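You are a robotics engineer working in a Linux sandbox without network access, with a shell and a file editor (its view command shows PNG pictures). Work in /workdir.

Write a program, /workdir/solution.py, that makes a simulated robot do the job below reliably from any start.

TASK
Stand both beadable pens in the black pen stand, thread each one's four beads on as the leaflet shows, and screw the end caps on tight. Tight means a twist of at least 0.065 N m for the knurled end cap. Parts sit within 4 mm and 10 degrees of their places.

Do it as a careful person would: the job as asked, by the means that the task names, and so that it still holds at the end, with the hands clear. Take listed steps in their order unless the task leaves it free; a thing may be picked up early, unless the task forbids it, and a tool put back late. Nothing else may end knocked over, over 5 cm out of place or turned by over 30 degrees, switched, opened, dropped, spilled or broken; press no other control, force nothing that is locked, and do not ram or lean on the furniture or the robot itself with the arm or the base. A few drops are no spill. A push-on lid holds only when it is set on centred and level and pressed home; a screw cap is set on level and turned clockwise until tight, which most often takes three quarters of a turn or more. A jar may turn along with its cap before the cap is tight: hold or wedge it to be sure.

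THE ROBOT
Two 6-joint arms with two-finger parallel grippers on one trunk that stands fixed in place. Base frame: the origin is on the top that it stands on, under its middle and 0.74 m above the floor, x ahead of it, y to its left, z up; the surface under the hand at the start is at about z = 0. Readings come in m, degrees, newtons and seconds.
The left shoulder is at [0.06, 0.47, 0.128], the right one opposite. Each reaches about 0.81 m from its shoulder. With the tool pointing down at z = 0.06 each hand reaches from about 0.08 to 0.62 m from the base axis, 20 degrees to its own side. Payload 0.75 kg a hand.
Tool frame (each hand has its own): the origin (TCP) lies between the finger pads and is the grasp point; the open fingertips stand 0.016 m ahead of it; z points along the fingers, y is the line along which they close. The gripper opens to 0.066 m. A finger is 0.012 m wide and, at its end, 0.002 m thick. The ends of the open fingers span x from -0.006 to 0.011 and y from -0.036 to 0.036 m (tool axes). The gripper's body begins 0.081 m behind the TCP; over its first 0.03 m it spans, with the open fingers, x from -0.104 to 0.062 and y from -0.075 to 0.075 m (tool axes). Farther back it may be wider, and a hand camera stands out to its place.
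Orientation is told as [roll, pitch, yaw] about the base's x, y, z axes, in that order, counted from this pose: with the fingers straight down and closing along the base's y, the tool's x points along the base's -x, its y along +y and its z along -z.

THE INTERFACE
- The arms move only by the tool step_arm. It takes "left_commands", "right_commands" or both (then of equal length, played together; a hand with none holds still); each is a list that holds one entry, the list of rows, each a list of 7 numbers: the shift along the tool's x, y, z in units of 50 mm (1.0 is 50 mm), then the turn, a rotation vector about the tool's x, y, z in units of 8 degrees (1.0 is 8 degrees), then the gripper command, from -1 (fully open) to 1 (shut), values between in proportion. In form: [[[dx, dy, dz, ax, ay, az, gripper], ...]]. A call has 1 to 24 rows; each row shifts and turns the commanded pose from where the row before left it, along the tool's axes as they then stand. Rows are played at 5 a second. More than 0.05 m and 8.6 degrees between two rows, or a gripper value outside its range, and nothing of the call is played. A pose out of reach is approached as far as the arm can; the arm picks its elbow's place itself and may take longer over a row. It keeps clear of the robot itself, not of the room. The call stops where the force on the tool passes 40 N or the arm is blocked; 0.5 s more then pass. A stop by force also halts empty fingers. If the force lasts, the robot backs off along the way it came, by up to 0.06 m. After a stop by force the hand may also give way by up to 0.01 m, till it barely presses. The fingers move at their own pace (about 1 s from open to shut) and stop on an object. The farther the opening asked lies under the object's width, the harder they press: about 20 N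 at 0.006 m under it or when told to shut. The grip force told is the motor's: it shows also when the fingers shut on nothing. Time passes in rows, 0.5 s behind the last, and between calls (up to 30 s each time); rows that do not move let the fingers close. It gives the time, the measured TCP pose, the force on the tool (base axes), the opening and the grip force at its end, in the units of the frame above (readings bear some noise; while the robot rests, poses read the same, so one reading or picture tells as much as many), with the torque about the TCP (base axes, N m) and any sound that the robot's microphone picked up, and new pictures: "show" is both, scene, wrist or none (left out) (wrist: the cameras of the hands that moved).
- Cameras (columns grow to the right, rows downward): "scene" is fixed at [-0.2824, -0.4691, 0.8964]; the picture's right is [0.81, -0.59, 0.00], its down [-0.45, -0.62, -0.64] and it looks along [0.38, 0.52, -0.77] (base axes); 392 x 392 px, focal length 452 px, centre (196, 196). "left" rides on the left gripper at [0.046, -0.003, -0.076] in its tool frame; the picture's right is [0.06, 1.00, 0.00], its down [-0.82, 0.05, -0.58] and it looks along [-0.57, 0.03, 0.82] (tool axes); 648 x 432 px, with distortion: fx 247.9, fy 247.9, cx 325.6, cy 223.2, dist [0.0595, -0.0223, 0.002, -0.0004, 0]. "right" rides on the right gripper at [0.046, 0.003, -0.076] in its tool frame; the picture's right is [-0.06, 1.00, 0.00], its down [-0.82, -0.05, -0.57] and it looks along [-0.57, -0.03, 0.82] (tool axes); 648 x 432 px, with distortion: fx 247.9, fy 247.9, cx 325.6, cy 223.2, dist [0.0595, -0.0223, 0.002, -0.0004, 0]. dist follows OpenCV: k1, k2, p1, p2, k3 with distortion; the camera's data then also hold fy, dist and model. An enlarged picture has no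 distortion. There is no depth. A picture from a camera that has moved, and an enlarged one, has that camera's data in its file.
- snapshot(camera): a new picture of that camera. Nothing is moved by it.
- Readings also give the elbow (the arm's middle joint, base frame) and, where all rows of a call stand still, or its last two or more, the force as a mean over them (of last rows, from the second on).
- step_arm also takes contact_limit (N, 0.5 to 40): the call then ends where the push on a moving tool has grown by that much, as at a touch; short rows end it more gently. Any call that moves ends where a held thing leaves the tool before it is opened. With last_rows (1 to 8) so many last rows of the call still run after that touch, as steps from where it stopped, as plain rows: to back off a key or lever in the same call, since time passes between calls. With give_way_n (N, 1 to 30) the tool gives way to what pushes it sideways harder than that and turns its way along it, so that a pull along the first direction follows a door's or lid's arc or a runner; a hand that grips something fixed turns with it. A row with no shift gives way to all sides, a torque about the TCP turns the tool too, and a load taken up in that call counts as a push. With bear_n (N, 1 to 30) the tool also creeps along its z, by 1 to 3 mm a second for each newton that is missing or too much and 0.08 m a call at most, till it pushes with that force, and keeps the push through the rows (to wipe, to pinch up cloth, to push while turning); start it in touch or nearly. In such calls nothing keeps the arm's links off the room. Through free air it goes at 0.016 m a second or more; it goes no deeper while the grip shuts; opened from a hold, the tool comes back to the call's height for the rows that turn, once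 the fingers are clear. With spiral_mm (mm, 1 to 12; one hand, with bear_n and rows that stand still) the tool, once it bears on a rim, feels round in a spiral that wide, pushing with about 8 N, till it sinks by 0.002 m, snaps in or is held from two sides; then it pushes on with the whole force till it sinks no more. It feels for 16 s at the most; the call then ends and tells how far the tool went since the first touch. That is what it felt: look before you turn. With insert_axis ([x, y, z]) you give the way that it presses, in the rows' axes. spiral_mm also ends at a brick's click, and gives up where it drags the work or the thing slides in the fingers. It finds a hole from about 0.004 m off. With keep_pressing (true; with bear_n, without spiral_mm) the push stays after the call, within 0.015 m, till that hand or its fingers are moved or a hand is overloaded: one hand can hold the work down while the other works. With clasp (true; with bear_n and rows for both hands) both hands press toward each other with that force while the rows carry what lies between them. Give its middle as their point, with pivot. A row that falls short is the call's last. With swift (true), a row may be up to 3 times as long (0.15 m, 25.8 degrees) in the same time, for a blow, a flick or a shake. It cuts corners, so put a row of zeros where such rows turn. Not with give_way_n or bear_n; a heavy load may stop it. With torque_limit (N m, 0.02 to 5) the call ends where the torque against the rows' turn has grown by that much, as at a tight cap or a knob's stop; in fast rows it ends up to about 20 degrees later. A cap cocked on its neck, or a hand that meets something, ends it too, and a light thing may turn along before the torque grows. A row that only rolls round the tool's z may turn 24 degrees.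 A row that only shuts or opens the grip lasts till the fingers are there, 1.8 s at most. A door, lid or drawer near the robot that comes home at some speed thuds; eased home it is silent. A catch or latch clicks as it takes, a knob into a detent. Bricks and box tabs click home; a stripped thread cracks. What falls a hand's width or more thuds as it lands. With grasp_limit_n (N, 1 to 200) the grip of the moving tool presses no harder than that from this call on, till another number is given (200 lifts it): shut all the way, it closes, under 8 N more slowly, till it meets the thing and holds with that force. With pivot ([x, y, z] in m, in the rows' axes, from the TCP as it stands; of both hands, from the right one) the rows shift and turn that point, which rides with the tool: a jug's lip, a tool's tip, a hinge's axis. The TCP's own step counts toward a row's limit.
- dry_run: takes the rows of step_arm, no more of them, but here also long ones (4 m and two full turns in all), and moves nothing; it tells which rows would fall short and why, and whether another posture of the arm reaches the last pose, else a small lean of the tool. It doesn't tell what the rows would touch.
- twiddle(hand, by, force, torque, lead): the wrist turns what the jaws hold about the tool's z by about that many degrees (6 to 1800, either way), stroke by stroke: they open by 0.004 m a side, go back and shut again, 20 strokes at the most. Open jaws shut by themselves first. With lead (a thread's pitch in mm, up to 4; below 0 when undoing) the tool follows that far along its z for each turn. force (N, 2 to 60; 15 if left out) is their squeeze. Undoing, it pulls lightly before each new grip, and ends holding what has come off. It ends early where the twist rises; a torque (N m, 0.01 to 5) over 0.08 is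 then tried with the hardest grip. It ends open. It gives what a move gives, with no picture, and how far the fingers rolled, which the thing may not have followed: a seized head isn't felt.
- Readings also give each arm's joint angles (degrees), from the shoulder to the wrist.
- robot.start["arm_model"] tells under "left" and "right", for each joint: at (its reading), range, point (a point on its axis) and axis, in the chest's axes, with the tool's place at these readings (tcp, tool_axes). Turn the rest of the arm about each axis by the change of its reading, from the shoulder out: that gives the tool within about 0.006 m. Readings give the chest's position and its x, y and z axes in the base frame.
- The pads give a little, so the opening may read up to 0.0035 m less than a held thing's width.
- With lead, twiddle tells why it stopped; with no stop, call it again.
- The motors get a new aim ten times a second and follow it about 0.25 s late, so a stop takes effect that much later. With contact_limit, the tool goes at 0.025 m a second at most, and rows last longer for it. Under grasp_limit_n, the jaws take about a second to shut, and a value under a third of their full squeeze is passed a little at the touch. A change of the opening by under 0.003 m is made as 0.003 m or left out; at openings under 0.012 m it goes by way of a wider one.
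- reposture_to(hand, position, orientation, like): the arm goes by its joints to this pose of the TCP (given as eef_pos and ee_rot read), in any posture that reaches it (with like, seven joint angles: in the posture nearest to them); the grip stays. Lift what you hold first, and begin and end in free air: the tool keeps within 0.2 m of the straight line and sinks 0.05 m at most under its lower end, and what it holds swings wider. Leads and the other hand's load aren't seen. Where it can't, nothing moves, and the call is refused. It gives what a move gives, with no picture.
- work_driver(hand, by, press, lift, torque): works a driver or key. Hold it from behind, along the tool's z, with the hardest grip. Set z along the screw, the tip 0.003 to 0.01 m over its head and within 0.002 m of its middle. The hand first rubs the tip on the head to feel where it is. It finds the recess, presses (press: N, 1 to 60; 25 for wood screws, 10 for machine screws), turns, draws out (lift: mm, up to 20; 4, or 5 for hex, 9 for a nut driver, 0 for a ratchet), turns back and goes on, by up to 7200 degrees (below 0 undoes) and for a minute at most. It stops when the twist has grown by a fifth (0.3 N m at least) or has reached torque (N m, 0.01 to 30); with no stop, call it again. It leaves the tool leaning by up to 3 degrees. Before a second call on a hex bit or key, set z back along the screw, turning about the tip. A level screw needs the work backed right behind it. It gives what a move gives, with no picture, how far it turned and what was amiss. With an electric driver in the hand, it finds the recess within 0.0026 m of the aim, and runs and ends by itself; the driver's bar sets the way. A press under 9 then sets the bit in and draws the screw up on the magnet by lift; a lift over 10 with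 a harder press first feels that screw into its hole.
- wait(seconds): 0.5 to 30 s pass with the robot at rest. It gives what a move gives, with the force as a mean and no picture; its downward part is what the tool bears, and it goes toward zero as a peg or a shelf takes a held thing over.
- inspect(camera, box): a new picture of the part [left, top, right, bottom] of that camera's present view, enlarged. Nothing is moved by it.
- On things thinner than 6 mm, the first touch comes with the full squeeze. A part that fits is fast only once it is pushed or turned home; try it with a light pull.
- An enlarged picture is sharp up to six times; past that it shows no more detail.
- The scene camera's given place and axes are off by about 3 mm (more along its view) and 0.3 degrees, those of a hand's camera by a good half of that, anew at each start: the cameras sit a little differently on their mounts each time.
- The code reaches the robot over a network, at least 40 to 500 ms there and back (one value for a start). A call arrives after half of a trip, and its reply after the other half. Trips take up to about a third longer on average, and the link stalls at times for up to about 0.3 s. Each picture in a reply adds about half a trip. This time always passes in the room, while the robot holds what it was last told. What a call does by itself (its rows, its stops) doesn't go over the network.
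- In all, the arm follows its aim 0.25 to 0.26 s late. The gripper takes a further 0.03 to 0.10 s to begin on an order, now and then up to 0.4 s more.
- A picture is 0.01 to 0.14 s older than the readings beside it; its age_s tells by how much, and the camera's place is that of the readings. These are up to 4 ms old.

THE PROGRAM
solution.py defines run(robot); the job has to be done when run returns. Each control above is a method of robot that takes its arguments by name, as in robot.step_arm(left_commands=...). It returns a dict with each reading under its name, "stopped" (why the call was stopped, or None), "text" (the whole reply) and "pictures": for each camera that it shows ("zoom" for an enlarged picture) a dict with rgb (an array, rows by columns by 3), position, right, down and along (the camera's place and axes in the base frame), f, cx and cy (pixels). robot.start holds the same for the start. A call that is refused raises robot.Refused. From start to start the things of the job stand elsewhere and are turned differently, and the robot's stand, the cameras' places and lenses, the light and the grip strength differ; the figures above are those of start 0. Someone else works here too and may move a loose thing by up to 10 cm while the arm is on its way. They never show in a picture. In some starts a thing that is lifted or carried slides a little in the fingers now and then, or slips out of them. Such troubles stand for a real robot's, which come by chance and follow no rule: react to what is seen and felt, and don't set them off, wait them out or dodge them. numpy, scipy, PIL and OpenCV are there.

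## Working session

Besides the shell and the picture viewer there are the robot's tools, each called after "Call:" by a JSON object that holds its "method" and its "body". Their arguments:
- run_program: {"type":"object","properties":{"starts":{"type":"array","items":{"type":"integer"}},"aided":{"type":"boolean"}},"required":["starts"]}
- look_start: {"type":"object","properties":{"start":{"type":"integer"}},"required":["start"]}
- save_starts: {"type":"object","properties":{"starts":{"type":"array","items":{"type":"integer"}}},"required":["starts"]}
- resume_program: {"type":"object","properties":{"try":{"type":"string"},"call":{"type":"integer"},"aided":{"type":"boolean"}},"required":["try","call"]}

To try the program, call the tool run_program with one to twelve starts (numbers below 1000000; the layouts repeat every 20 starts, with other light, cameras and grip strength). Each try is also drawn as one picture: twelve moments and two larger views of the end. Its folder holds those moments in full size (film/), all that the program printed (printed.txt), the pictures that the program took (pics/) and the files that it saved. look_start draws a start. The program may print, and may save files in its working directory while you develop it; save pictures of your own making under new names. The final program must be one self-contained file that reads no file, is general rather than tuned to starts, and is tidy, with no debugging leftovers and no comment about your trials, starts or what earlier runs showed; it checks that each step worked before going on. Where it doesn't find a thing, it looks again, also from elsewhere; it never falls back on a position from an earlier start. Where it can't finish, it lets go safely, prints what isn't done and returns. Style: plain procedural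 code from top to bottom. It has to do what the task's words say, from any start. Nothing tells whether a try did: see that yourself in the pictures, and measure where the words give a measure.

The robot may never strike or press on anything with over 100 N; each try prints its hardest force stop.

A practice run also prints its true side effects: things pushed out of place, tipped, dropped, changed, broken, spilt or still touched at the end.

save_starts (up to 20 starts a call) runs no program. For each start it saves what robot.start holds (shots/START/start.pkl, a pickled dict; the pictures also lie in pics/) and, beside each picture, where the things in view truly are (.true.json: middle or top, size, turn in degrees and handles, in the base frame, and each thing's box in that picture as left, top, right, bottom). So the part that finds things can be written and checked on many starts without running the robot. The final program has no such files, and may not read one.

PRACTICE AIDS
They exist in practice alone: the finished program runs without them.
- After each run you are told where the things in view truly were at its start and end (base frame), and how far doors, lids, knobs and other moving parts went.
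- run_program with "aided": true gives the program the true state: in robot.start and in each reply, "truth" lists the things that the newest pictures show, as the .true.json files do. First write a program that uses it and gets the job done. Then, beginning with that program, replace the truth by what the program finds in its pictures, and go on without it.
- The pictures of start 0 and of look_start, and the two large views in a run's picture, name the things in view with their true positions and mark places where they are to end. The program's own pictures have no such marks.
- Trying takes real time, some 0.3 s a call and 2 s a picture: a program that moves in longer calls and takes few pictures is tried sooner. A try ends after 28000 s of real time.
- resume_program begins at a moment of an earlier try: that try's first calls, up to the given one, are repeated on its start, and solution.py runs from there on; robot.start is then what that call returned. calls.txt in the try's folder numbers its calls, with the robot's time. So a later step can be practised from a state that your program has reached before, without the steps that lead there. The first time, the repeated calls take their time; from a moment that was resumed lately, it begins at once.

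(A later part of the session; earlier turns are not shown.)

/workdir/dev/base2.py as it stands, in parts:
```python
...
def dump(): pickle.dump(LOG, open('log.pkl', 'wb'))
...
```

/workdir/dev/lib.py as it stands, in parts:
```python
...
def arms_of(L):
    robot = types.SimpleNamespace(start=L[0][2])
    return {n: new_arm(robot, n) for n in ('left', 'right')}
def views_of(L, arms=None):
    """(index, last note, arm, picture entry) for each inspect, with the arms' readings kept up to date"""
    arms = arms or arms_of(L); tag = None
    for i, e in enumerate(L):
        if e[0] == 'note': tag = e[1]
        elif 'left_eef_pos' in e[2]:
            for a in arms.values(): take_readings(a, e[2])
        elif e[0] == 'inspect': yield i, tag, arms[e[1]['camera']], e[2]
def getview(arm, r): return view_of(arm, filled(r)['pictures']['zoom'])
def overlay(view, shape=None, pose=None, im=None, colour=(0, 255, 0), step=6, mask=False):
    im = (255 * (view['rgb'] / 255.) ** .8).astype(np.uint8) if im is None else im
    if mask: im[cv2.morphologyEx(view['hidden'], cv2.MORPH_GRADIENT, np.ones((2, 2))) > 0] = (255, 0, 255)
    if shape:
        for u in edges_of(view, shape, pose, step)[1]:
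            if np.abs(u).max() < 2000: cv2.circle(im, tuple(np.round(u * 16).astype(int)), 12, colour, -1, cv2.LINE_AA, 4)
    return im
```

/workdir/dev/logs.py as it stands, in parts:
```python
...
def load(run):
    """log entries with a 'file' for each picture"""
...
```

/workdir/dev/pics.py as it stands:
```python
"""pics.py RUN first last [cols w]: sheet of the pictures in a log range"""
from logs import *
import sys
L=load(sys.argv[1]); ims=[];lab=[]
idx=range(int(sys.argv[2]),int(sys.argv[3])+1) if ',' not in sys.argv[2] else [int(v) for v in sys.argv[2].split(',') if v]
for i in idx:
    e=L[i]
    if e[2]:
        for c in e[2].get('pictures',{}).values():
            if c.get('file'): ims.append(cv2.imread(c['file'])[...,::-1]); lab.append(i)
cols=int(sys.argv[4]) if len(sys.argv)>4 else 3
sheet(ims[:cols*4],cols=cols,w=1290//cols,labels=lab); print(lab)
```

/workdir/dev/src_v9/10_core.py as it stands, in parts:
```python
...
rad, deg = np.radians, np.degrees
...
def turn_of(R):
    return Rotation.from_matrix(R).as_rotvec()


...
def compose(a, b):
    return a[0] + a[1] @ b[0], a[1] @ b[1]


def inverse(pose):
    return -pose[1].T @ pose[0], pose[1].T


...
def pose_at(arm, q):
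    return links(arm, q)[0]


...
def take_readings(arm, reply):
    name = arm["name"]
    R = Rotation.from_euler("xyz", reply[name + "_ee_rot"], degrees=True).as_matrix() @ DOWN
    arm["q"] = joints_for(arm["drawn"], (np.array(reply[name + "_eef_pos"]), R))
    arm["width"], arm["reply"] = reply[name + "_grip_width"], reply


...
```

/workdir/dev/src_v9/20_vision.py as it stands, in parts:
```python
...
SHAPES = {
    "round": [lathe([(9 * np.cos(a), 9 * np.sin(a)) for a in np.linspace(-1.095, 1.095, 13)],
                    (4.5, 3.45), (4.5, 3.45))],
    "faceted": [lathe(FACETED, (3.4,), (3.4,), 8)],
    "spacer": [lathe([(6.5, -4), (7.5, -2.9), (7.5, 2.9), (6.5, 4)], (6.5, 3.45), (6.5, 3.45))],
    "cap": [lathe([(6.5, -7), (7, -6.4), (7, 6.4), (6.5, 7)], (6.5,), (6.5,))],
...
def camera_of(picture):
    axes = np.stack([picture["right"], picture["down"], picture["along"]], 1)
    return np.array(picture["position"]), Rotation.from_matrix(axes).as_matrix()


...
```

```bash
cd /workdir/dev; cat > an_align.py <<'EOF'
from logs import *
import sys,glob,os
rows=[]
for d in sorted(sum([glob.glob('/workdir/runs/%s_*'%a) for a in sys.argv[1:]],[])):
    run=os.path.basename(d); L=load(run); name=None
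    for i,e in enumerate(L):
        if e[0]=='note' and e[1][0]=='step': step=e[1]
        if e[0]=='note' and e[1][0]=='mount': name=e[1][1]; k=0; arm=e[1][2]; R=e[1][3]
        if e[0]=='note' and e[1][0]=='lower' and name not in('pink','teal'):
            r=[x[2] for x in L[:i] if x[2] and 'left_eef_pos' in x[2]][-1]
            T=r.get('truth') or []
            pen=[t for t in T if step[2]+' beadable' in t['name']]
            if not pen: k+=1; continue
            pen=pen[0]
            ps=[t for t in T if name in t['name'] and np.hypot(*(np.array(t['centre'][:2])-pen['centre'][:2]))<.015]
            if ps:
                p=ps[0]; off=(np.array(p['centre'])-pen['centre'])*1000
                if k==0:
                    o=off[:2]+e[1][1][:2]*1000
                    x=np.cross([0,0,1],R[:,1])[:2]; y=R[:2,1]
                    rows.append([run,i,name,arm,o@x,o@y,p['centre'][2]*1000,[],[]])
                if rows and rows[-1][0]==run and i-rows[-1][1]<60: rows[-1][7].append(e[1][4][2]); rows[-1][8].append(round(min(p['tilt'],180-p['tilt'])))
            k+=1
import pickle; pickle.dump(rows,open('/tmp/rows.pkl','wb'))
for kind in ('cap','bead'):
    rr=[r for r in rows if (r[2]=='cap')==(kind=='cap')]
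    a=np.array([r[4:6] for r in rr]); print(kind,len(rr),'mean',a.mean(0).round(2),'sd',a.std(0).round(2),'norm pct',np.percentile(np.hypot(*a.T),[50,90,97,100]).round(1))
    for r in rr:
        if np.hypot(r[4],r[5])>2.3 or max(r[8])>9: print('  ',r[:4],'%.1f %.1f z%.0f'%tuple(r[4:7]),r[7],r[8])
print('cap forces'); print([r[7][1:] for r in rows if r[2]=='cap'])
EOF
python3 an_align.py 041 042 043 050 | cut -c1-1500; python3 pics.py 050_start1051 1245 1302 3
```

```text
cap 111 mean [-0.91  0.09] sd [0.97 0.63] norm pct [1.3 2.2 2.8 3.7]
   ['041_start1020', 1335, 'cap', 'right'] -2.9 1.0 z154 [-0.3, 6.4] [2, 5]
   ['041_start1021', 1315, 'cap', 'right'] -2.3 0.4 z152 [-0.4, 5.8] [4, 4]
   ['041_start1022', 1316, 'cap', 'left'] -3.4 -0.7 z152 [1.3, 1.5, 2.7] [1, 1, 1]
   ['042_start1020', 951, 'cap', 'left'] -2.9 0.2 z152 [-0.2, 8.3] [1, 0]
   ['042_start1020', 1234, 'cap', 'right'] -2.6 0.2 z153 [-0.1, 0.7, 1.6] [1, 1, 1]
   ['042_start1025', 1326, 'cap', 'right'] -1.2 0.4 z156 [0.3, 0.0, 0.0] [14, 13, 13]
   ['042_start1032', 1307, 'cap', 'left'] -1.3 1.4 z152 [-0.4, 7.0] [1, 14]
   ['050_start1051', 1268, 'cap', 'left'] -3.7 -0.4 z151 [0.0, 4.5, 4.6] [3, 36, 48]
   ['050_start1070', 1083, 'cap', 'right'] -1.9 1.1 z155 [0.4, 7.3] [12, 12]
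   ['050_start1070', 1110, 'cap', 'right'] -1.5 1.2 z152 [0.0, 0.2, 2.3] [12, 5, 1]
   ['050_start1090', 1497, 'cap', 'left'] -1.9 1.4 z154 [-0.5, 1.0, 1.0] [1, 0, 1]
bead 408 mean [-0.43  0.09] sd [0.72 0.6 ] norm pct [0.8 1.5 1.9 3.7]
   ['041_start1015', 701, 'yellow', 'left'] 0.6 2.7 z155 [-0.3, 6.1] [0, 1]
   ['041_start1015', 1723, 'gold', 'left'] -1.4 1.9 z153 [0.0, 4.9] [1, 2]
   ['041_start1015', 1957, 'white', 'right'] -2.2 1.2 z152 [0.3, 6.4] [2, 1]
   ['041_start1020', 454, 'yellow', 'left'] -2.3 -0.5 z154 [1.5, -0.3, 1.4, 1.4] [0, 0, 1, 1]
   ['041_start1020', 877, 'red', 'left'] -2.4 -0.1 z154 [-0.9, 7.0] [1, 8]
   ['041_start1023', 854, 'red', 'left'] -1.3 0.8 z155 [-0.8, -1.2, 0.6, 1.0] [1, 10, 8, 7]
   ['042_start1029', 475, 'yellow', 'left'] -1.0 0.7 z154 [-0.9, 6.6, 9.0] [1, 13, 15]
   ['050_start1050', 522, 'yellow', 'right'] -2.1 -2.6 z151 [7.1, 12.7] [3, 4]
   ['050_start1050', 545, 'yellow', 'right'] -2.9 -0.9 z151 [6.4] [4]
   ['050_start1050', 566, 'yellow', 'right'] -3.2 -1.8 z151 [7.6, 12.1] [3, 4]
cap forces
[[0.0, -1.0], [0.3, 2.6], [1.0, 0.2], [0.8, -0.2], [0.4, 0.2], [0.4, 2.8], [], [1.0, 0.5], [0.5, 5.6], [0.1, 1.2], [-0.4, 1.2], [0.4, 2.2], [0.3, 1.5], [0.8, 0.3], [-0.4, -0.4], [0.3, 1.4], [1.0, 1.5], [1.3, 0.7], [6.4], [0.8, 0.5], [0.4, 0.4], [5.8], [1.5, 1.5], [1.6, 5.2], [1.5, 2.7], [1.4, 0.6], [0.1, 0.2], [0.1, 4.0], [0.5, 5.0], [-0.1, 5.8], [0.4, 0.4], [8.3], [6.3], [0.4, 0.4], [0.7, 1.6], [0.5, 2.7], [7.6], [0.9, 0.3], [0.1, 0.6], [0.0, 0.0], [0.7, 1.0], [1.2, 1.3], [0.8, 0.1], [1.1, 0.3], [0.1, 0.8], [6.2], [0.1, 0.1], [7.4], [0.6, 4.4], [1.6, 3.4], [1.3, 1.3], [0.1, 3.2], [0.7, 0.1], [7.0], [0.4, 0.8], [0.6, 1.6], [0.7, 0.2], [6.4], [1.1, 3.0], [6.1], [1.3, 2.8], [0.8, 3.9], [-0.7, -0.7], [0.5, 0.4], [0.7, -0.1], [-1.6, -1.6], [0.1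, 1.1], [1.1, 0.6], [0.5, 3.0], [0.7, 0.3], [0.7, 0.3], [1.1, 1.3], [0.6, 0.7], [0.2, 0.2], [1.4, 1.0], [1.2, 1.2], [1.0, 3.0], [7.3], [0.6, 0.6], [0.8, 0.3], [1.6, 0.0], [6.0], [1.1, -0.4], [2.4, 5.1], [1.7, 1.7], [0.2, 1.5], [1.3, 1.3], [0.8, 0.1], [0.8, 0.7], [7.8], [0.7, 0.8], [0.9, 0.9], [0.5, 3.2], [0.4, 1.7], [1.0, 2.0], [1.3, 0.5], [-0.8, 1.7], [1.0, 0.9], [0.0, 7.0], [4.5, 4.6], [0.3, 1.2], [-0.9, 2.5], [0.7, 1.2], [0.9, 0.3], [7.3], [0.2, 2.3], [0.8, 0.9], [0.6, 4.0], [1.0, 1.0], [0.1, 0.0], [4.3, 4.3]]
[1249, 1251, 1253, 1255, 1301]
```

View /workdir/tmp/m.png

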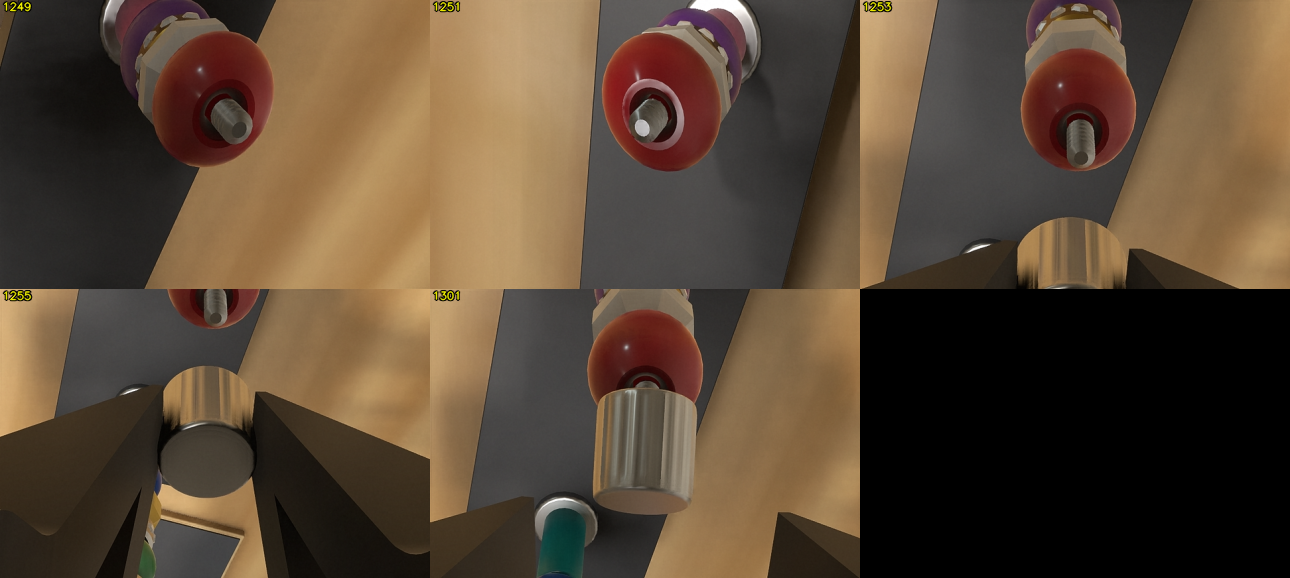

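```bash
cd /workdir/dev; cat src/20_vision.py
```

```text
# Shapes, given in mm. A shape is a list of convex solids along its own z axis. Each has corners, which give its
# outline, and faces, whose borders show as edges from the side that sees them run anticlockwise.

def ring(radius, height, sides):
    angles = (np.arange(sides) + 0.5) * 2 * np.pi / sides
    return np.c_[radius * np.cos(angles), radius * np.sin(angles), np.full(sides, height)] * MM


def solid(corners, faces=()):
    normals = [np.cross(face[1] - face[0], face[2] - face[1]) for face in faces]
    borders = [[a, b, normal] for face, normal in zip(faces, normals) for a, b in zip(face, np.roll(face, -1, 0))]
    return {"corners": np.vstack(corners), "borders": np.reshape(borders, (-1, 3, 3))}


def facets(rings):
    return [np.array([low[k - 1], low[k], high[k], high[k - 1]])
            for low, high in zip(rings, rings[1:]) for k in range(len(low))]


def lathe(profile, top=(), bottom=(), sides=32):
    """A turned solid from (radius, height) pairs, with circles of the given radii on its ends."""
    rings = [ring(r, h, sides) for r, h in profile]
    ends = [ring(r, profile[-1][1], sides) for r in top] + [ring(r, profile[0][1], sides)[::-1] for r in bottom]
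    return solid(rings, ends + (facets(rings) if sides < 12 else []))


def rectangle(length, width, height, x=0, y=0):
    return (np.array([[1, 1, 0], [-1, 1, 0], [-1, -1, 0], [1, -1, 0]]) * [length, width, 0] / 2 + [x, y, height]) * MM


def both_sides(finger, opening):
    return [(finger + Y * opening / 2) * [1, side, 1] for side in (-1, 1)]


def lifted(part, height):
    return {"corners": part["corners"] + Z * height, "borders": part["borders"] + np.outer([1, 1, 0], Z * height)}


MAT = [solid([rectangle(175.2, 155.2, 5), rectangle(175.2, 155.2, 6)])]
FACETED = [(5.45, -7), (9, -2.95), (9, 2.95), (5.45, 7)]
SHAPES = {
    "round": [lathe([(9 * np.cos(a), 9 * np.sin(a)) for a in np.linspace(-1.095, 1.095, 13)],
                    (4.5, 3.45), (4.5, 3.45))],
    "faceted": [lathe(FACETED, (3.4,), (3.4,), 8)],
    "spacer": [lathe([(6.5, -4), (7.5, -2.9), (7.5, 2.9), (6.5, 4)], (6.5, 3.45), (6.5, 3.45))],
    "cap": [lathe([(6.5, -7), (7, -6.4), (7, 6.4), (6.5, 7)], (6.5,), (6.5,))],
    "pen": [lathe([(9, 0), (9.5, 0.5), (9.5, 2.5), (9, 3)], (9,), (9,)), lathe([(6, 3), (6, 32.5), (5.5, 33)], (5.7,)),
            lathe([(2, 33), (2, 95), (1, 96)])],
}
KNURLS = np.stack([ring(7, -5.5, 14), ring(7, 5.5, 14), ring(1, 0, 14)], 1)
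KNURLED = [{**SHAPES["cap"][0], "borders": np.vstack([SHAPES["cap"][0]["borders"], KNURLS])}]
PEN_FOOT = [lathe([(1, -40), (1, -34)]), lathe([(1.5, -34), (7.6, -26.5), (7.6, 0)], sides=4)]
STAND = [solid([rectangle(56, 140, 0), rectangle(56, 140, 48)],
               [rectangle(56, 140, 48), rectangle(11.4, 11.4, 48, 0, 40), rectangle(11.4, 11.4, 48, 0, -40)])]
LEAFLET = [solid([rectangle(0, 420, 0), rectangle(0, 420, 265, 96.5)])]
FINGERTIP = np.array([[x, y, 16] for x in (8, -2) for y in (0, 1.5)] +
                     [[x, y, -14] for x in (15.5, -10.5) for y in (1.4, 7.7)]) * MM
FINGER = np.array([[8, 0, 16], [8, 1.5, 16], [-2, 0, 16], [-2, 1.5, 16], [30, 23, -54], [31, 4, -60],
                   [-26, 4, -69], [-26, 23, -60], [25, 25, -80], [-21, 4, -80]]) * MM


# Pictures. A view is one undistorted picture with the place of its camera.

def camera_of(picture):
    axes = np.stack([picture["right"], picture["down"], picture["along"]], 1)
    return np.array(picture["position"]), Rotation.from_matrix(axes).as_matrix()


def placed(view):
    """Sets the view's camera by its arm's present calibration, and marks what the fingers hide."""
    view["tool"] = pose_at(view["arm"], view["q"])
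    view["camera"] = compose(view["tool"], view["arm"]["camera"])
    view["hidden"] = np.zeros(view["rgb"].shape[:2], np.uint8)
    for finger in both_sides(FINGER, view["width"]):
        blot(view, view["hidden"], spread(view["tool"], finger), 0.6 * MM)
    return view


def view_of(arm, picture):
    drawn = arm["drawn"]
    q = joints_for(drawn, compose(camera_of(picture), inverse(drawn["camera"])))
    return placed({"arm": arm, "q": q, "width": arm["width"], "rgb": picture["rgb"], "f": picture["f"],
                   "centre": np.array([picture["cx"], picture["cy"]]) - 0.5})


def look(robot, arm, points=None, margin=0.0):
    """A new view from the hand's camera, enlarged to show the points and a margin round them."""
    lens = robot.start["pictures"][arm["name"]]
    size = np.array(lens["rgb"].shape[1::-1])
    corner, box = np.zeros(2), size
    if points is not None:
        p, R = compose(tool_pose(arm), arm["camera"])
        ahead = (np.atleast_2d(points) - p) @ R
        depths = np.maximum(ahead[:, 2:], 0.02)
        pixels = lens["f"] * ahead[:, :2] / depths + [lens["cx"], lens["cy"]]
        border = lens["f"] * margin * norm(ahead)[:, None] / depths ** 2
        low, high = np.clip((pixels - border).min(0), 0, size), np.clip((pixels + border).max(0), 0, size)
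        box = size * np.clip(((high - low) / size).max(), 1 / 6, 1)
        corner = np.clip((low + high - box) / 2, 0, size - box)
    reply = robot.inspect(camera=arm["name"], box=[int(v) for v in (*corner, *(corner + box))])
    return view_of(arm, reply["pictures"]["zoom"])


def past_load(view):
    """The view with what the hand holds marked as hiding."""
    load, hidden = view["arm"]["load"], view["hidden"].copy()
    for part in shape_of(load) if load else []:
        blot(view, hidden, spread(compose(view["tool"], load["in_hand"]), part["corners"]), 1.5 * MM)
    return {**view, "hidden": hidden}


def project(view, points):
    ahead = (points - view["camera"][0]) @ view["camera"][1]
    return view["f"] * ahead[..., :2] / np.maximum(ahead[..., 2:], 5 * MM) + view["centre"]


def pixels_per_metre(view, point):
    return view["f"] / norm(point - view["camera"][0])


def blot(view, mask, points, margin):
    """Marks where a convex solid, grown by the margin, shows in the picture."""
    outline = cv2.convexHull(np.round(project(view, points)).astype(np.int32))
    cv2.fillConvexPoly(mask, outline, 1)
    cv2.polylines(mask, [outline], True, 1, 1 + min(int(2 * margin * pixels_per_metre(view, points.mean(0))), 300))


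def sample(image, pixels):
    pixels = pixels.astype(np.float32)
    return cv2.remap(image, pixels[..., 0], pixels[..., 1], cv2.INTER_LINEAR, borderMode=cv2.BORDER_REPLICATE)


def in_sight(view, pixels):
    hidden = view["hidden"]
    size = np.array(hidden.shape[::-1])
    column, row = np.moveaxis(np.clip(pixels, 0, size - 1).astype(int), -1, 0)
    return ((pixels > 3) & (pixels < size - 4)).all(-1) & (hidden[row, column] == 0)


def along_lines(view, starts, ends, step):
    """Points at even steps in the picture along straight lines, with their pixels and the normals there."""
    ways = project(view, ends) - project(view, starts)
    run = np.r_[0, np.cumsum(np.minimum(norm(ways), 100 * step))]
    marks = np.arange(0.3 * step, run[-1], step)
    line = np.searchsorted(run, marks) - 1
    points = starts[line] + (ends - starts)[line] * ((marks - run[line]) / np.diff(run)[line])[:, None]
    return points, project(view, points), unit(ways[line, ::-1]) * [1, -1]


def edges_of(view, shape, pose, step):
    """Where the shape's edges should show: points, their pixels and the normals there."""
    eye = (view["camera"][0] - pose[0]) @ pose[1]
    found, nearer = [], []
    for part in sorted(shape, key=lambda part: abs(part["corners"][:, 2].mean() - eye[2])):
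        corners, borders = spread(pose, part["corners"]), part["borders"]
        pixels = project(view, corners).astype(np.float32)
        order = cv2.convexHull(pixels, returnPoints=False)[:, 0]
        borders = borders[((eye - borders[:, 0]) * borders[:, 2]).sum(1) > 0]
        outer = along_lines(view, corners[order], corners[np.roll(order, 1)], step)
        inner = along_lines(view, spread(pose, borders[:, 0]), spread(pose, borders[:, 1]), step)
        for edges, keep in ((outer, np.ones(len(outer[0]), bool)), (inner, inside_by(inner[1], pixels[order]) > 1)):
            for outline in nearer:
                keep &= inside_by(edges[1], outline) < -1
            found.append([values[keep] for values in edges])
        nearer.append(pixels[order])
    return [np.vstack(values) for values in zip(*found)]


def inside_by(pixels, outline):
    """How many pixels deep each point lies inside a convex outline."""
    inward = unit(np.roll(outline, -1, 0) - outline)[:, ::-1] * [-1, 1]
    return (pixels @ inward.T - (outline * inward).sum(1)).min(1)


def nearest_edges(image, pixels, normals, reach, grain):
    """For each point, how far along its normal the likeliest edge lies, and how strong that is."""
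    places = np.linspace(-reach - grain, reach + grain, 2 * int(np.clip(2 * reach / grain, 4, 40)) + 5)
    line = pixels[:, None] + normals[:, None] * places[:, None]
    across, aside = normals[:, None] * grain, normals[:, None, ::-1] * [1, -1] * grain
    slope = sum(sample(image, line + across + k * aside) - sample(image, line - across + k * aside)
                for k in (-1.5, 0, 1.5))
    drift = sample(image, line + aside) - sample(image, line - aside)
    strength = norm(slope) / 3
    inner = strength[:, 1:-1]
    peaks = (inner >= strength[:, :-2]) & (inner > strength[:, 2:]) & (norm(drift)[:, 1:-1] < inner)
    best = (peaks * np.sqrt(inner) * np.exp(-0.7 * (places[1:-1] / reach) ** 2)).argmax(1)
    before, top, after = (strength[np.arange(len(best)), best + k] for k in range(3))
    between = 0.5 * (before - after) / np.minimum(before - 2 * top + after, -1e-6)
    return places[best + 1] + np.clip(between, -1, 1) * (places[1] - places[0]), top * peaks.any(1)


def fit(views, shape, guess, doubt, reach):
    """Lays a shape onto the edges in the views. Doubt (m and rad, in base axes) tells how far the guess may be
    off; edges are sought within the reach. Gives the pose, the share of edges found and the information matrix."""
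    pose, prior = guess, np.diag(1 / np.square(doubt))
    images = [cv2.GaussianBlur(view["rgb"].astype(np.float32), (0, 0), 0.8) for view in views]
    for shrink in (1, 0.8, 0.6, 0.45, 0.3, 0.2, 0.12, 0.08):
        rows, misses, strengths, widths = [], [], [], []
        for view, image in zip(views, images):
            scale = pixels_per_metre(view, pose[0])
            points, pixels, normals = edges_of(view, shape, pose, 6)
            seen = in_sight(view, pixels)
            points, pixels, normals = points[seen], pixels[seen], normals[seen]
            if len(points) < 8:
                continue
            width = max(reach * scale * shrink, 2.0)
            miss, strength = nearest_edges(image, pixels, normals, width, max(1.0, width / 12))
            p, R = view["camera"]
            pull = np.c_[normals * view["f"], -((pixels - view["centre"]) * normals).sum(1)] @ R.T
            pull /= ((points - p) @ R[:, 2])[:, None]
            rows.append(np.c_[pull, np.cross(points - pose[0], pull)])
            misses.append(miss)
            strengths.append(strength)
            widths.append(np.full(len(miss), width))
        if not rows:
            return guess, 0.0, prior
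        rows, misses, strengths, widths = (np.concatenate(part) for part in (rows, misses, strengths, widths))
        trust = np.clip(strengths / 10 - 0.3, 0, 1) / (0.5 * widths) ** 2
        step = np.zeros(6)
        for _ in range(5):
            weights = trust / (1 + ((misses - rows @ step) / (0.35 * widths)) ** 2) ** 2
            information = rows.T @ (rows * weights[:, None])
            drawing = rows.T @ (weights * misses) - prior @ change_between(guess, pose)
            step = np.linalg.solve(information + prior, drawing)
        pose = changed(pose, step)
    return pose, np.mean((np.abs(misses - rows @ step) < 1.2) & (strengths > 5)), information + prior


# The table seen from above

def table_grid(centre, size, cell, height):
    x, y = (centre[k] + np.arange(-size[k] / 2, size[k] / 2, cell) for k in (0, 1))
    return np.stack([*np.meshgrid(x, y), np.full((len(y), len(x)), height)], -1)


def woodiness(view):
    """1 where the picture shows bare wood, 0 where it shows something grey, black or white."""
    warmth = cv2.GaussianBlur(view["rgb"][..., 0].astype(np.float32) - view["rgb"][..., 2], (0, 0), 1)
    return np.clip(warmth / (0.5 * np.percentile(warmth[view["hidden"] == 0], 85) + 1e-6) - 0.4, 0, 1)


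def find_rectangle(views, size, height, centre, extent, yaws, open_side=False):
    """The level rectangle of that size that stands out best from the wood round it, and by how much (0 to 1).
    With open_side, its side toward +x is not looked for."""
    cell, band = 2 * MM, 8 * MM
    grid = table_grid(centre, np.add(extent, norm(np.array(size)) + 2 * band), cell, height)
    wood = np.full(grid.shape[:2], -1, np.float32)
    for view in views:
        pixels = project(view, grid)
        wood = np.maximum(wood, np.where(in_sight(view, pixels), sample(woodiness(view), pixels), -1))
    wood = np.where(wood < 0, 0, wood - 0.5).astype(np.float32)
    half = int((norm(np.array(size)) / 2 + band) / cell)
    patch = table_grid([0, 0], [(2 * half + 0.5) * cell] * 2, cell, 0)
    patch -= patch[half, half]
    best = 0.0, None
    for yaw in yaws:
        local = (patch @ turn(Z * yaw))[..., :2]
        beyond = (np.abs(local) - np.array(size) / 2).max(-1)
        template = np.sign(beyond) * (np.abs(beyond) < band) * ((local[..., 0] < 0) | (not open_side))
        scores = cv2.matchTemplate(wood, template.astype(np.float32), cv2.TM_CCORR) * 2 / np.abs(template).sum()
        _, score, _, (column, row) = cv2.minMaxLoc(scores)
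        if score > best[0]:
            best = score, level_pose(*grid[row + half, column + half, :2], 0, yaw)
    return best[1], best[0]


# Small parts seen from near by

PATCH_SCALE, PATCH_HALF, PATCH_PLAY = 3000, 48, 11
AXES = np.array([[np.sin(tilt) * np.cos(way), np.sin(tilt) * np.sin(way), np.cos(tilt)]
                 for tilt in rad(np.arange(0, 91, 6))
                 for way in np.linspace(0, 2 * np.pi, int(60 * np.sin(tilt)) + 1, endpoint=False)])


def edge_ways(image, grain):
    """The way of the edges at each pixel, as a complex number of twice their normal's angle; short where weak."""
    down, right = np.gradient(20 * np.sqrt(image + 10), axis=(0, 1))
    energy = cv2.GaussianBlur((down ** 2 + right ** 2).mean(-1), (0, 0), 1.2)
    return ((right + 1j * down) ** 2).mean(-1) / (energy + grain)


def patch_of(view, point):
    """The view turned to look straight at the point, at a fixed scale, with the ways of its edges."""
    p, R = view["camera"]
    patch = {"camera": (p, turn_between(R[:, 2], unit(point - p)) @ R), "f": PATCH_SCALE * norm(point - p),
             "centre": PATCH_HALF}
    steps = (np.arange(2 * PATCH_HALF + 1) - PATCH_HALF) / PATCH_SCALE
    pixels = project(view, point + np.stack(np.meshgrid(steps, steps), -1) @ patch["camera"][1][:, :2].T)
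    blur = max(0.5, 0.5 * pixels_per_metre(view, point) / PATCH_SCALE)
    patch["rgb"] = sample(cv2.GaussianBlur(view["rgb"].astype(np.float32), (0, 0), blur), pixels)
    patch["seen"] = in_sight(view, pixels)
    ways = edge_ways(patch["rgb"], 4) * patch["seen"]
    patch["ways"] = np.stack([cv2.GaussianBlur(np.float32(part), (0, 0), 0.6) for part in (ways.real, ways.imag)])
    return patch


def seek(views, shape, guesses, reach, doubt):
    """The best fit of a shape near some guesses, each shifted by up to the reach (mm along x, y and z), with the
    share of its edges that was found."""
    shifts = np.stack(np.meshgrid(*[np.arange(-r, r + 1) * MM for r in reach]), -1).reshape(-1, 3)
    scores = np.zeros((len(guesses), len(shifts))) - 0.3 * norm(shifts) / MM
    for view in views:
        scale = pixels_per_metre(view, guesses[0][0]) * MM
        ways = edge_ways(cv2.GaussianBlur(view["rgb"].astype(np.float32), (0, 0), 0.2 * scale), 36 / scale ** 2)
        ways = (ways * (view["hidden"] == 0)).astype(np.complex64)[..., None].view(np.float32)
        ways = cv2.GaussianBlur(ways, (0, 0), 0.4 * scale)
        for row, guess in zip(scores, guesses):
            points, pixels, normals = edges_of(view, shape, guess, 1.5 * scale)
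            moves = project(view, guess[0] + shifts) - project(view, guess[0])
            nearness = norm(guess[0] - view["camera"][0]) / norm(points - view["camera"][0])
            wanted = ((normals @ [1, 1j]) ** 2 * in_sight(view, pixels))[:, None].view(float)
            row += np.einsum("ijk,jk", sample(ways, pixels + moves[:, None] * nearness[:, None]), wanted)
    fits = []
    for k in np.argsort(-scores.max(1))[:3]:
        rough = fit(views, shape, shifted(guesses[k], shifts[scores[k].argmax()]), doubt, 2.5 * MM)[0]
        fits.append(fit(views, shape, rough, doubt, 1.2 * MM)[:2])
    return max(fits, key=lambda option: option[1])


def match_shape(patch, form, axes, firm=np.zeros(3)):
    """For each axis, how well the form's edges match the patch, and the pose in which they do. Along the firm
    direction it is known to be in the patch's middle."""
    p, R = patch["camera"]
    middle, side = p + R[:, 2] * patch["f"] / PATCH_SCALE, 2 * PATCH_PLAY + 1
    shape = KNURLED if form == "cap" else SHAPES[form]
    windows = np.lib.stride_tricks.sliding_window_view(patch["ways"], (side, side), (1, 2))
    windows = np.moveaxis(windows, 0, 2).reshape(*windows.shape[1:3], 2, -1)
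    slants = np.round(deg(np.arccos(np.clip(axes @ R[:, 2], -1, 1))) / 4) * 4
    ways = np.arctan2(axes @ R[:, 1], axes @ R[:, 0])
    shifts = (np.indices((side, side)).reshape(2, -1).T[:, ::-1] - PATCH_PLAY) @ R[:, :2].T / PATCH_SCALE
    astray = 10 * np.maximum(np.abs(shifts @ firm) / MM - 1.2, 0)
    scores, poses = np.full(len(axes), -np.inf), [None] * len(axes)
    for slant in np.unique(slants):
        for spin in (0, 11, 22.5, 34) if form == "faceted" else (0,):
            turned = turn(Y * rad(slant)) @ turn(Z * rad(spin))
            _, pixels, normals = edges_of(patch, shape, (middle, R @ turned), 3)
            places, normals = (pixels - PATCH_HALF) @ [1, 1j], (normals @ [1, 1j]) ** 2
            for k in np.flatnonzero(slants == slant):
                at = places * np.exp(1j * ways[k]) + (PATCH_HALF - PATCH_PLAY + 0.5) * (1 + 1j)
                row, column = at.imag.astype(int), at.real.astype(int)
                wanted = (normals * np.exp(2j * ways[k])).astype(np.complex64).view(np.float32).reshape(-1, 2)
                match = np.einsum("ij,ijk", wanted, windows[row, column]) - astray
                down, right = divmod(match.argmax(), side)
                score = match.max() - 0.15 * patch["seen"][row + down, column + right].sum()
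                if score > scores[k]:
                    scores[k], poses[k] = score, (middle + shifts[match.argmax()], R @ turn(Z * ways[k]) @ turned)
    return scores, poses
```

```bash
cd /workdir/dev; cat lib.py | head -60; grep -n "def sight_pen" -B2 -A30 src/50_find.py; grep -n "def sight_part" -A24 src/50_find.py;  grep -n "def shape_of" -A16 src/*.py
```

```text
import glob, types, sys
from logs import *
src = ''.join(open(f).read() for f in sorted(glob.glob('/workdir/dev/src/*.py')))
open('/workdir/tmp/built.py', 'w').write(src)
exec(compile(src, '/workdir/tmp/built.py', 'exec'), globals())
def arms_of(L):
    robot = types.SimpleNamespace(start=L[0][2])
    return {n: new_arm(robot, n) for n in ('left', 'right')}
def views_of(L, arms=None):
    """(index, last note, arm, picture entry) for each inspect, with the arms' readings kept up to date"""
    arms = arms or arms_of(L); tag = None
    for i, e in enumerate(L):
        if e[0] == 'note': tag = e[1]
        elif 'left_eef_pos' in e[2]:
            for a in arms.values(): take_readings(a, e[2])
        elif e[0] == 'inspect': yield i, tag, arms[e[1]['camera']], e[2]
def getview(arm, r): return view_of(arm, filled(r)['pictures']['zoom'])
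def overlay(view, shape=None, pose=None, im=None, colour=(0, 255, 0), step=6, mask=False):
    im = (255 * (view['rgb'] / 255.) ** .8).astype(np.uint8) if im is None else im
    if mask: im[cv2.morphologyEx(view['hidden'], cv2.MORPH_GRADIENT, np.ones((2, 2))) > 0] = (255, 0, 255)
    if shape:
        for u in edges_of(view, shape, pose, step)[1]:
            if np.abs(u).max() < 2000: cv2.circle(im, tuple(np.round(u * 16).astype(int)), 12, colour, -1, cv2.LINE_AA, 4)
    return im
261-
262-
263:def sight_pen(views, pen, pose, lean):
264-    """The pen's exact pose near an expected one that may lean wrong by so many degrees, with the share of its edges
265-    that was found."""
266-    leans = [turn(rad([a, b, 0])) for a in range(-12, 13, 3) for b in range(-12, 13, 3) if np.hypot(a, b) <= lean]
267-    guesses = [holding(Z * BARREL, spread(pose, Z * BARREL), pose[1] @ R) for R in leans]
268-    doubt = [1.5 * MM] * 3 + [rad(1.5 + lean / 6)] * 3
269-    found = seek(views, shape_of(pen), guesses, (7, 7, 2) if pen["sunk"] else (5, 5, 5), doubt)
270-    note("pen", pen["name"], len(views), shape_of(pen), *found, pose)
271-    return found
272-
273-
274-def sight_stand(world, views, guess):
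275-    """Sets the stand's pose if it shows near a guess; tells whether it does."""
276-    guesses = [compose(guess, level_pose(0, 0, 0, rad(yaw))) for yaw in np.arange(-4.5, 5, 1.5)]
277-    pose, share = seek(views, STAND, guesses, (7, 7, 0), [2 * MM, 2 * MM, MM, 0.003, 0.003, 0.02])
278-    note("stand", 0, share, pose)
279-    if share > 0.45:
280-        world["stand"] = level_pose(*pose[0][:2], 0, turn_of(pose[1])[2])
281-        for pen in world["pens"]:
282-            if pen["seated"]:
283-                pen["pose"] = seat_of(world, pen)
284-    return share > 0.45
285-
286-
287-def find_stand(world, views, centre, extent):
288-    guess, score = find_rectangle(views, (0.056, 0.14), 0.048, centre, extent, rad(np.arange(-60, 61, 3)))
289-    return score > 0.4 and sight_stand(world, views, guess)
290-
291-
292-def seat_of(world, pen):
293-    return compose(world["stand"], (np.array([0, pen["hole"], 0.048]), np.eye(3)))
245:def sight_part(view, part, pose, least=0.9):
246-    """The part's exact pose near an expected one; None if it isn't there. In the fingers it may have turned, but it
247-    stays between them, and other colours show through its hole. A cap's mirroring side tells little about its axis."""
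248-    axis, is_cap, held = pose[1][:, 2], part["form"] == "cap", part is view["arm"]["load"]
249-    axes = AXES[AXES[:, 2] > np.cos(rad(25 if held else 1))] @ turn_between(Z, axis).T
250-    scores, poses = match_shape(patch_of(view, pose[0]), part["form"], axes, view["tool"][1][:, 1] * held)
251-    guess = poses[(scores - (0.8 if is_cap else 0.1) * angle_between(axes, axis)).argmax()]
252-    doubt = [2 * MM] * 3 + [rad(3.5 if held and not is_cap else 1)] * 3
253-    found, share, _ = fit([view], shape_of(part), guess, doubt, 0.8 * MM)
254-    note("sight", part["name"], pose, found, scores.max(), share, name_of(view, part["form"], found))
255-    there = scores.max() / LEAST_MATCH[part["form"]] + share > least
256-    return found if there and (held or name_of(view, part["form"], found) == part["name"]) else None
257-
258-
259-def pen_points(pose, low=0.0, high=ROD_TIP):
260-    return spread(pose, np.outer([low, high], Z))
261-
262-
263-def sight_pen(views, pen, pose, lean):
264-    """The pen's exact pose near an expected one that may lean wrong by so many degrees, with the share of its edges
265-    that was found."""
266-    leans = [turn(rad([a, b, 0])) for a in range(-12, 13, 3) for b in range(-12, 13, 3) if np.hypot(a, b) <= lean]
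267-    guesses = [holding(Z * BARREL, spread(pose, Z * BARREL), pose[1] @ R) for R in leans]
268-    doubt = [1.5 * MM] * 3 + [rad(1.5 + lean / 6)] * 3
269-    found = seek(views, shape_of(pen), guesses, (7, 7, 2) if pen["sunk"] else (5, 5, 5), doubt)
src/50_find.py:55:def shape_of(thing):
src/50_find.py-56-    if thing["form"] != "pen":
src/50_find.py-57-        return SHAPES[thing["form"]]
src/50_find.py-58-    shape, height = SHAPES["pen"][:2], BARREL_TOP
src/50_find.py-59-    for part in thing["stack"]:
src/50_find.py-60-        body = SHAPES[part["form"]][0]
src/50_find.py-61-        if part["form"] == "faceted":
src/50_find.py-62-            body = lathe([(0.96 * r, h) for r, h in FACETED], (5.2,))
src/50_find.py-63-        shape = shape + [lifted(body, height + HALF_HEIGHT[part["form"]])]
src/50_find.py-64-        height += 2 * HALF_HEIGHT[part["form"]]
src/50_find.py-65-    if height < ROD_TIP:
src/50_find.py-66-        shape = shape + [lathe([(2, height / MM), (2, 95), (1, 96)])]
src/50_find.py-67-    return shape + ([] if thing["sunk"] else PEN_FOOT)
src/50_find.py-68-
src/50_find.py-69-
src/50_find.py-70-def lowest(thing, R):
src/50_find.py-71-    """How far the thing, so turned, reaches below its origin."""
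```

```bash
cd /workdir/dev; cat > an_ov.py <<'EOF'
from lib import *
run_=sys.argv[1]; idx=[int(a) for a in sys.argv[2:]]
L=load(run_)
k=max(i for i,e in enumerate(L) if e[0]=='state' and i<=idx[0])
world=pickle.loads(L[k][1]); arms={a['name']:a for a in world['arms']}
ims=[]
for i in idx:
    for e in L[k:i]:
        if e[2] and 'left_eef_pos' in e[2]:
            for a in arms.values(): take_readings(a,e[2])
    arm=arms[L[i][1]['camera']]; v=getview(arm,L[i][2])
    n=next(e[1] for e in L[i:] if e[0]=='note' and e[1][0] in('pen','sight'))
    if n[0]=='pen': im=overlay(v,n[3],n[4])
    else:
        im=overlay(v,SHAPES['cap' if n[1]=='cap' else 'round'],n[3]); im=overlay(v,SHAPES['cap' if n[1]=='cap' else 'round'],n[2],im,(255,0,0))
        print(i,np.round(compose(inverse(v['tool']),n[3])[0]*1000,1))
    ims.append(im)
while len(ims)%2: ims.append(0*ims[0])
cv2.imwrite('/workdir/tmp/m.png',np.vstack([np.hstack(ims[j:j+2]) for j in range(0,len(ims),2)])[...,::-1])
EOF
python3 an_ov.py 050_start1051 1241 1249 1251 1253 1255 2>&1 | tail -5
```

```text
1241 [ 2.1 -0.1 13.9]
1255 [ 2.2 -0.1 14. ]
```

View /workdir/tmp/m.png

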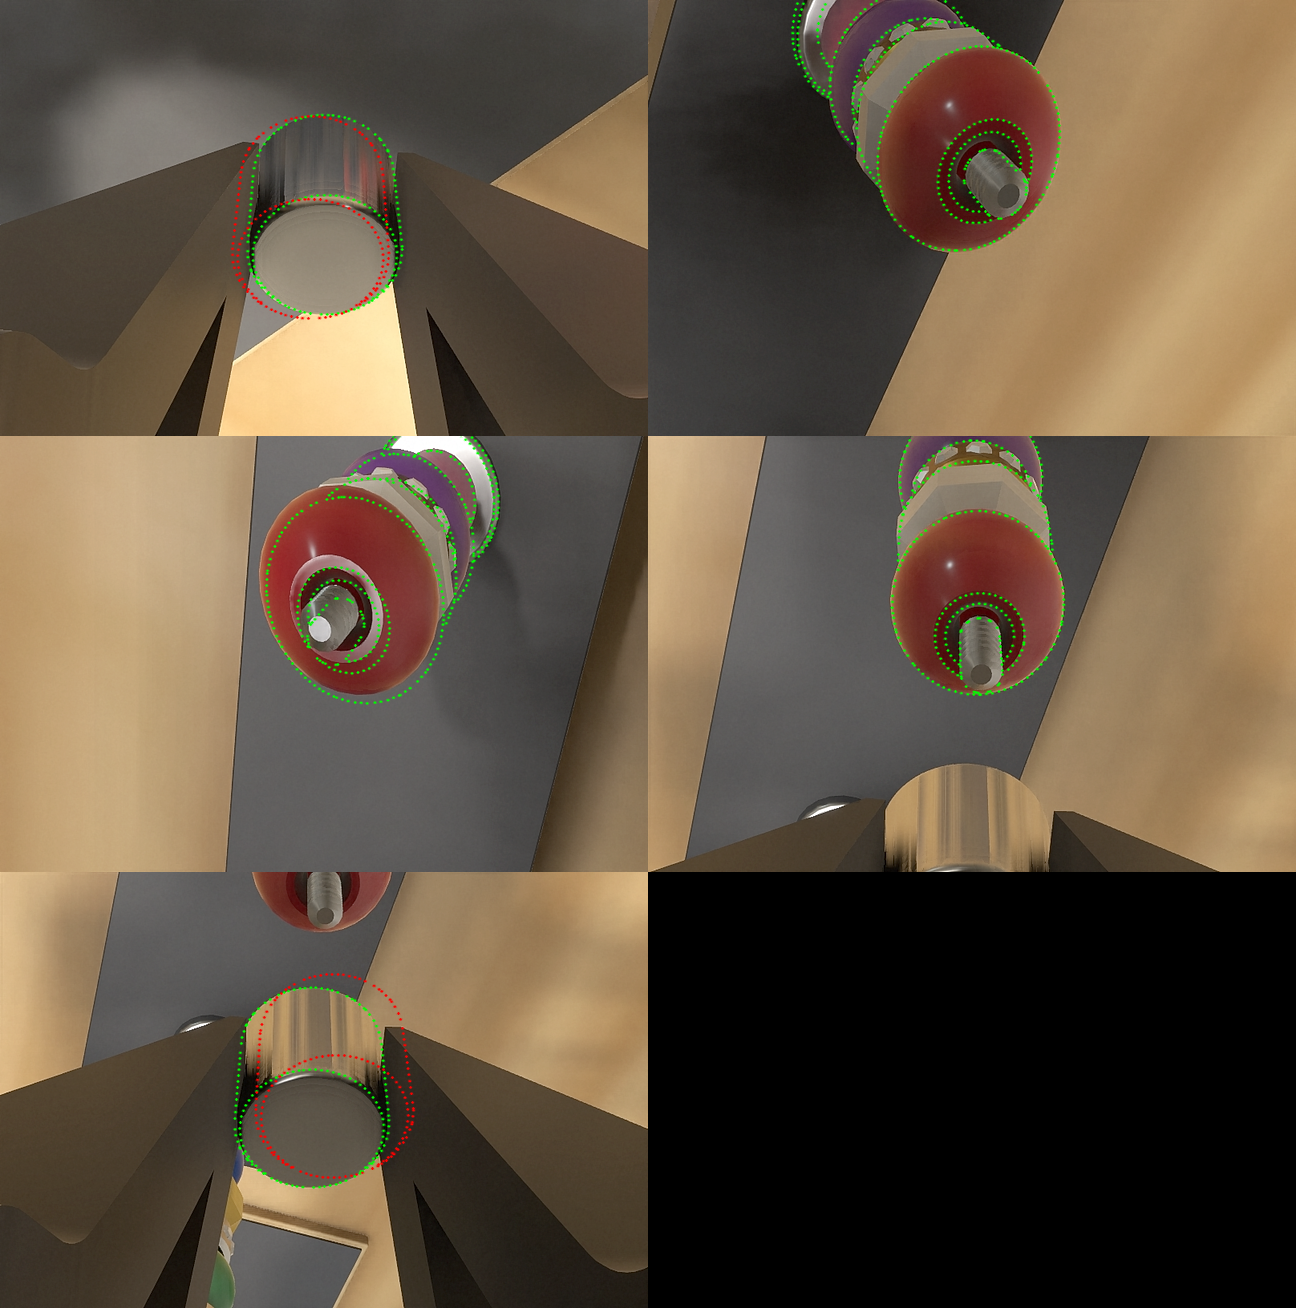

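```bash
cd /workdir/dev; cat > an_creep.py <<'EOF'
from lib import *
import os
D=[]
for d in sorted(sum([glob.glob('/workdir/runs/%s_*'%a) for a in sys.argv[1:]],[])):
    run_=os.path.basename(d); L=load(run_); arms=arms_of(L); out=[]
    for i,tag,arm,r in views_of(L,arms):
        nxt=[e[1] for e in L[i+1:i+4] if e[0]=='note']
        if len(nxt)>1 and nxt[0][0]=='sight' and nxt[1][0]=='load' and tag[0]=='pen':
            dr=arm['drawn']; a=pose_at(dr,arm['q']); b=compose(camera_of(r['pictures']['zoom']),inverse(dr['camera']))
            c=compose(inverse(a),b)[0]*1000; out.append(c)
            if run_=='050_start1051': print(i,c.round(1), r['pictures']['zoom'].get('age_s'))
    out=np.array(out); D.append(out); print(run_,'mean',out.mean(0).round(1),'max',np.abs(out).max(0).round(1))
EOF
python3 an_creep.py 050 2>&1 | tail -30
```

```text
Traceback (most recent call last):
  File "/workdir/dev/an_creep.py", line 6, in <module>
    for i,tag,arm,r in views_of(L,arms):
                       ~~~~~~~~^^^^^^^^
  File "/workdir/dev/lib.py", line 14, in views_of
    elif 'left_eef_pos' in e[2]:
         ^^^^^^^^^^^^^^^^^^^^^^
TypeError: argument of type 'NoneType' is not iterable
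```

```bash
cd /workdir/dev; sed -i "s/        elif 'left_eef_pos' in e\[2\]:/        elif e[0] == 'state': continue\n        elif 'left_eef_pos' in e[2]:/" lib.py; python3 an_creep.py 050 2>&1 | tail -30; cat > an_tmp3.py <<'EOF'
from lib import *
L=load('050_start1051'); arms=arms_of(L)
for i,tag,arm,r in views_of(L,arms):
    if 1240<i<1260:
        dr=arm['drawn']; a=pose_at(dr,arm['q']); b=compose(camera_of(r['pictures']['zoom']),inverse(dr['camera']))
        c=compose(inverse(a),b); print(i,(c[0]*1000).round(1),deg(turn_of(c[1])).round(2),{k:v for k,v in r['pictures']['zoom'].items() if k in('age_s','f')}, r.get('clock'),arm['reply']['clock'], r['text'][:200])
EOF
python3 an_tmp3.py
```

```text
050_start1030 mean [ 0.   0.6 -0.1] max [1.3 0.9 0.9]
050_start1046 mean [ 0.7 -0.5  0.2] max [1.9 1.1 0.6]
050_start1047 mean [0.6 0.1 0. ] max [1.8 1.4 0.8]
050_start1048 mean [-0.8 -0.   0. ] max [2.  2.7 1. ]
050_start1049 mean [ 0.5 -0.9  0.2] max [1.3 1.7 0.8]
050_start1050 mean [ 0.6 -1.   0.3] max [1.2 1.5 0.7]
335 [0.3 1.4 0.3] 0.028
414 [ 0.7 -1.1  0.4] 0.027
494 [ 0.5 -0.5  0.7] 0.054
586 [-1.4 -0.5 -0.3] 0.025
727 [-0.3 -0.6  0. ] 0.028
787 [ 0.3 -0.4  0.4] 0.048
862 [ 0.1 -0.6  0.1] 0.025
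942 [-1.1 -0.5  0.4] 0.03
1023 [-0.1 -0.4  0.2] 0.03
1255 [-1.4 -0.5 -0.2] 0.044
050_start1051 mean [-0.2 -0.4  0.2] max [1.4 1.4 0.7]
050_start1057 mean [ 0.9 -0.8  0. ] max [1.7 2.7 0.6]
050_start1063 mean [-0.1  0.7 -0.1] max [1.2 1.3 1. ]
050_start1070 mean [1.4 0.1 0.3] max [2.1 0.9 0.5]
050_start1090 mean [ 0.7  0.6 -0. ] max [2.  1.  0.3]
050_start1110 mean [1.  0.4 0.5] max [1.8 1.  0.8]
1241 [ 0.3  1.3 -0.7] [0.03 0.01 0.05] {'f': 1062.9, 'age_s': 0.033} None 789.7 4.29 times; it has an f, cx and cy of its own
1249 [-2.7 -0.8 -0.4] [-0.14 -0.13  0.05] {'f': 1147.2, 'age_s': 0.027} None 795.5 4.63 times; it has an f, cx and cy of its own
1251 [-1.4 -0.9 -0.3] [-0.05 -0.01  0.06] {'f': 1101.0, 'age_s': 0.047} None 797.1 4.44 times; it has an f, cx and cy of its own
1253 [-1.6 -0.5 -0.3] [-0.12  0.02 -0.04] {'f': 1291.3, 'age_s': 0.025} None 798.6 5.21 times; it has an f, cx and cy of its own
1255 [-1.4 -0.5 -0.2] [-0.13  0.03 -0.04] {'f': 1062.4, 'age_s': 0.044} None 798.6 4.29 times; it has an f, cx and cy of its own
```

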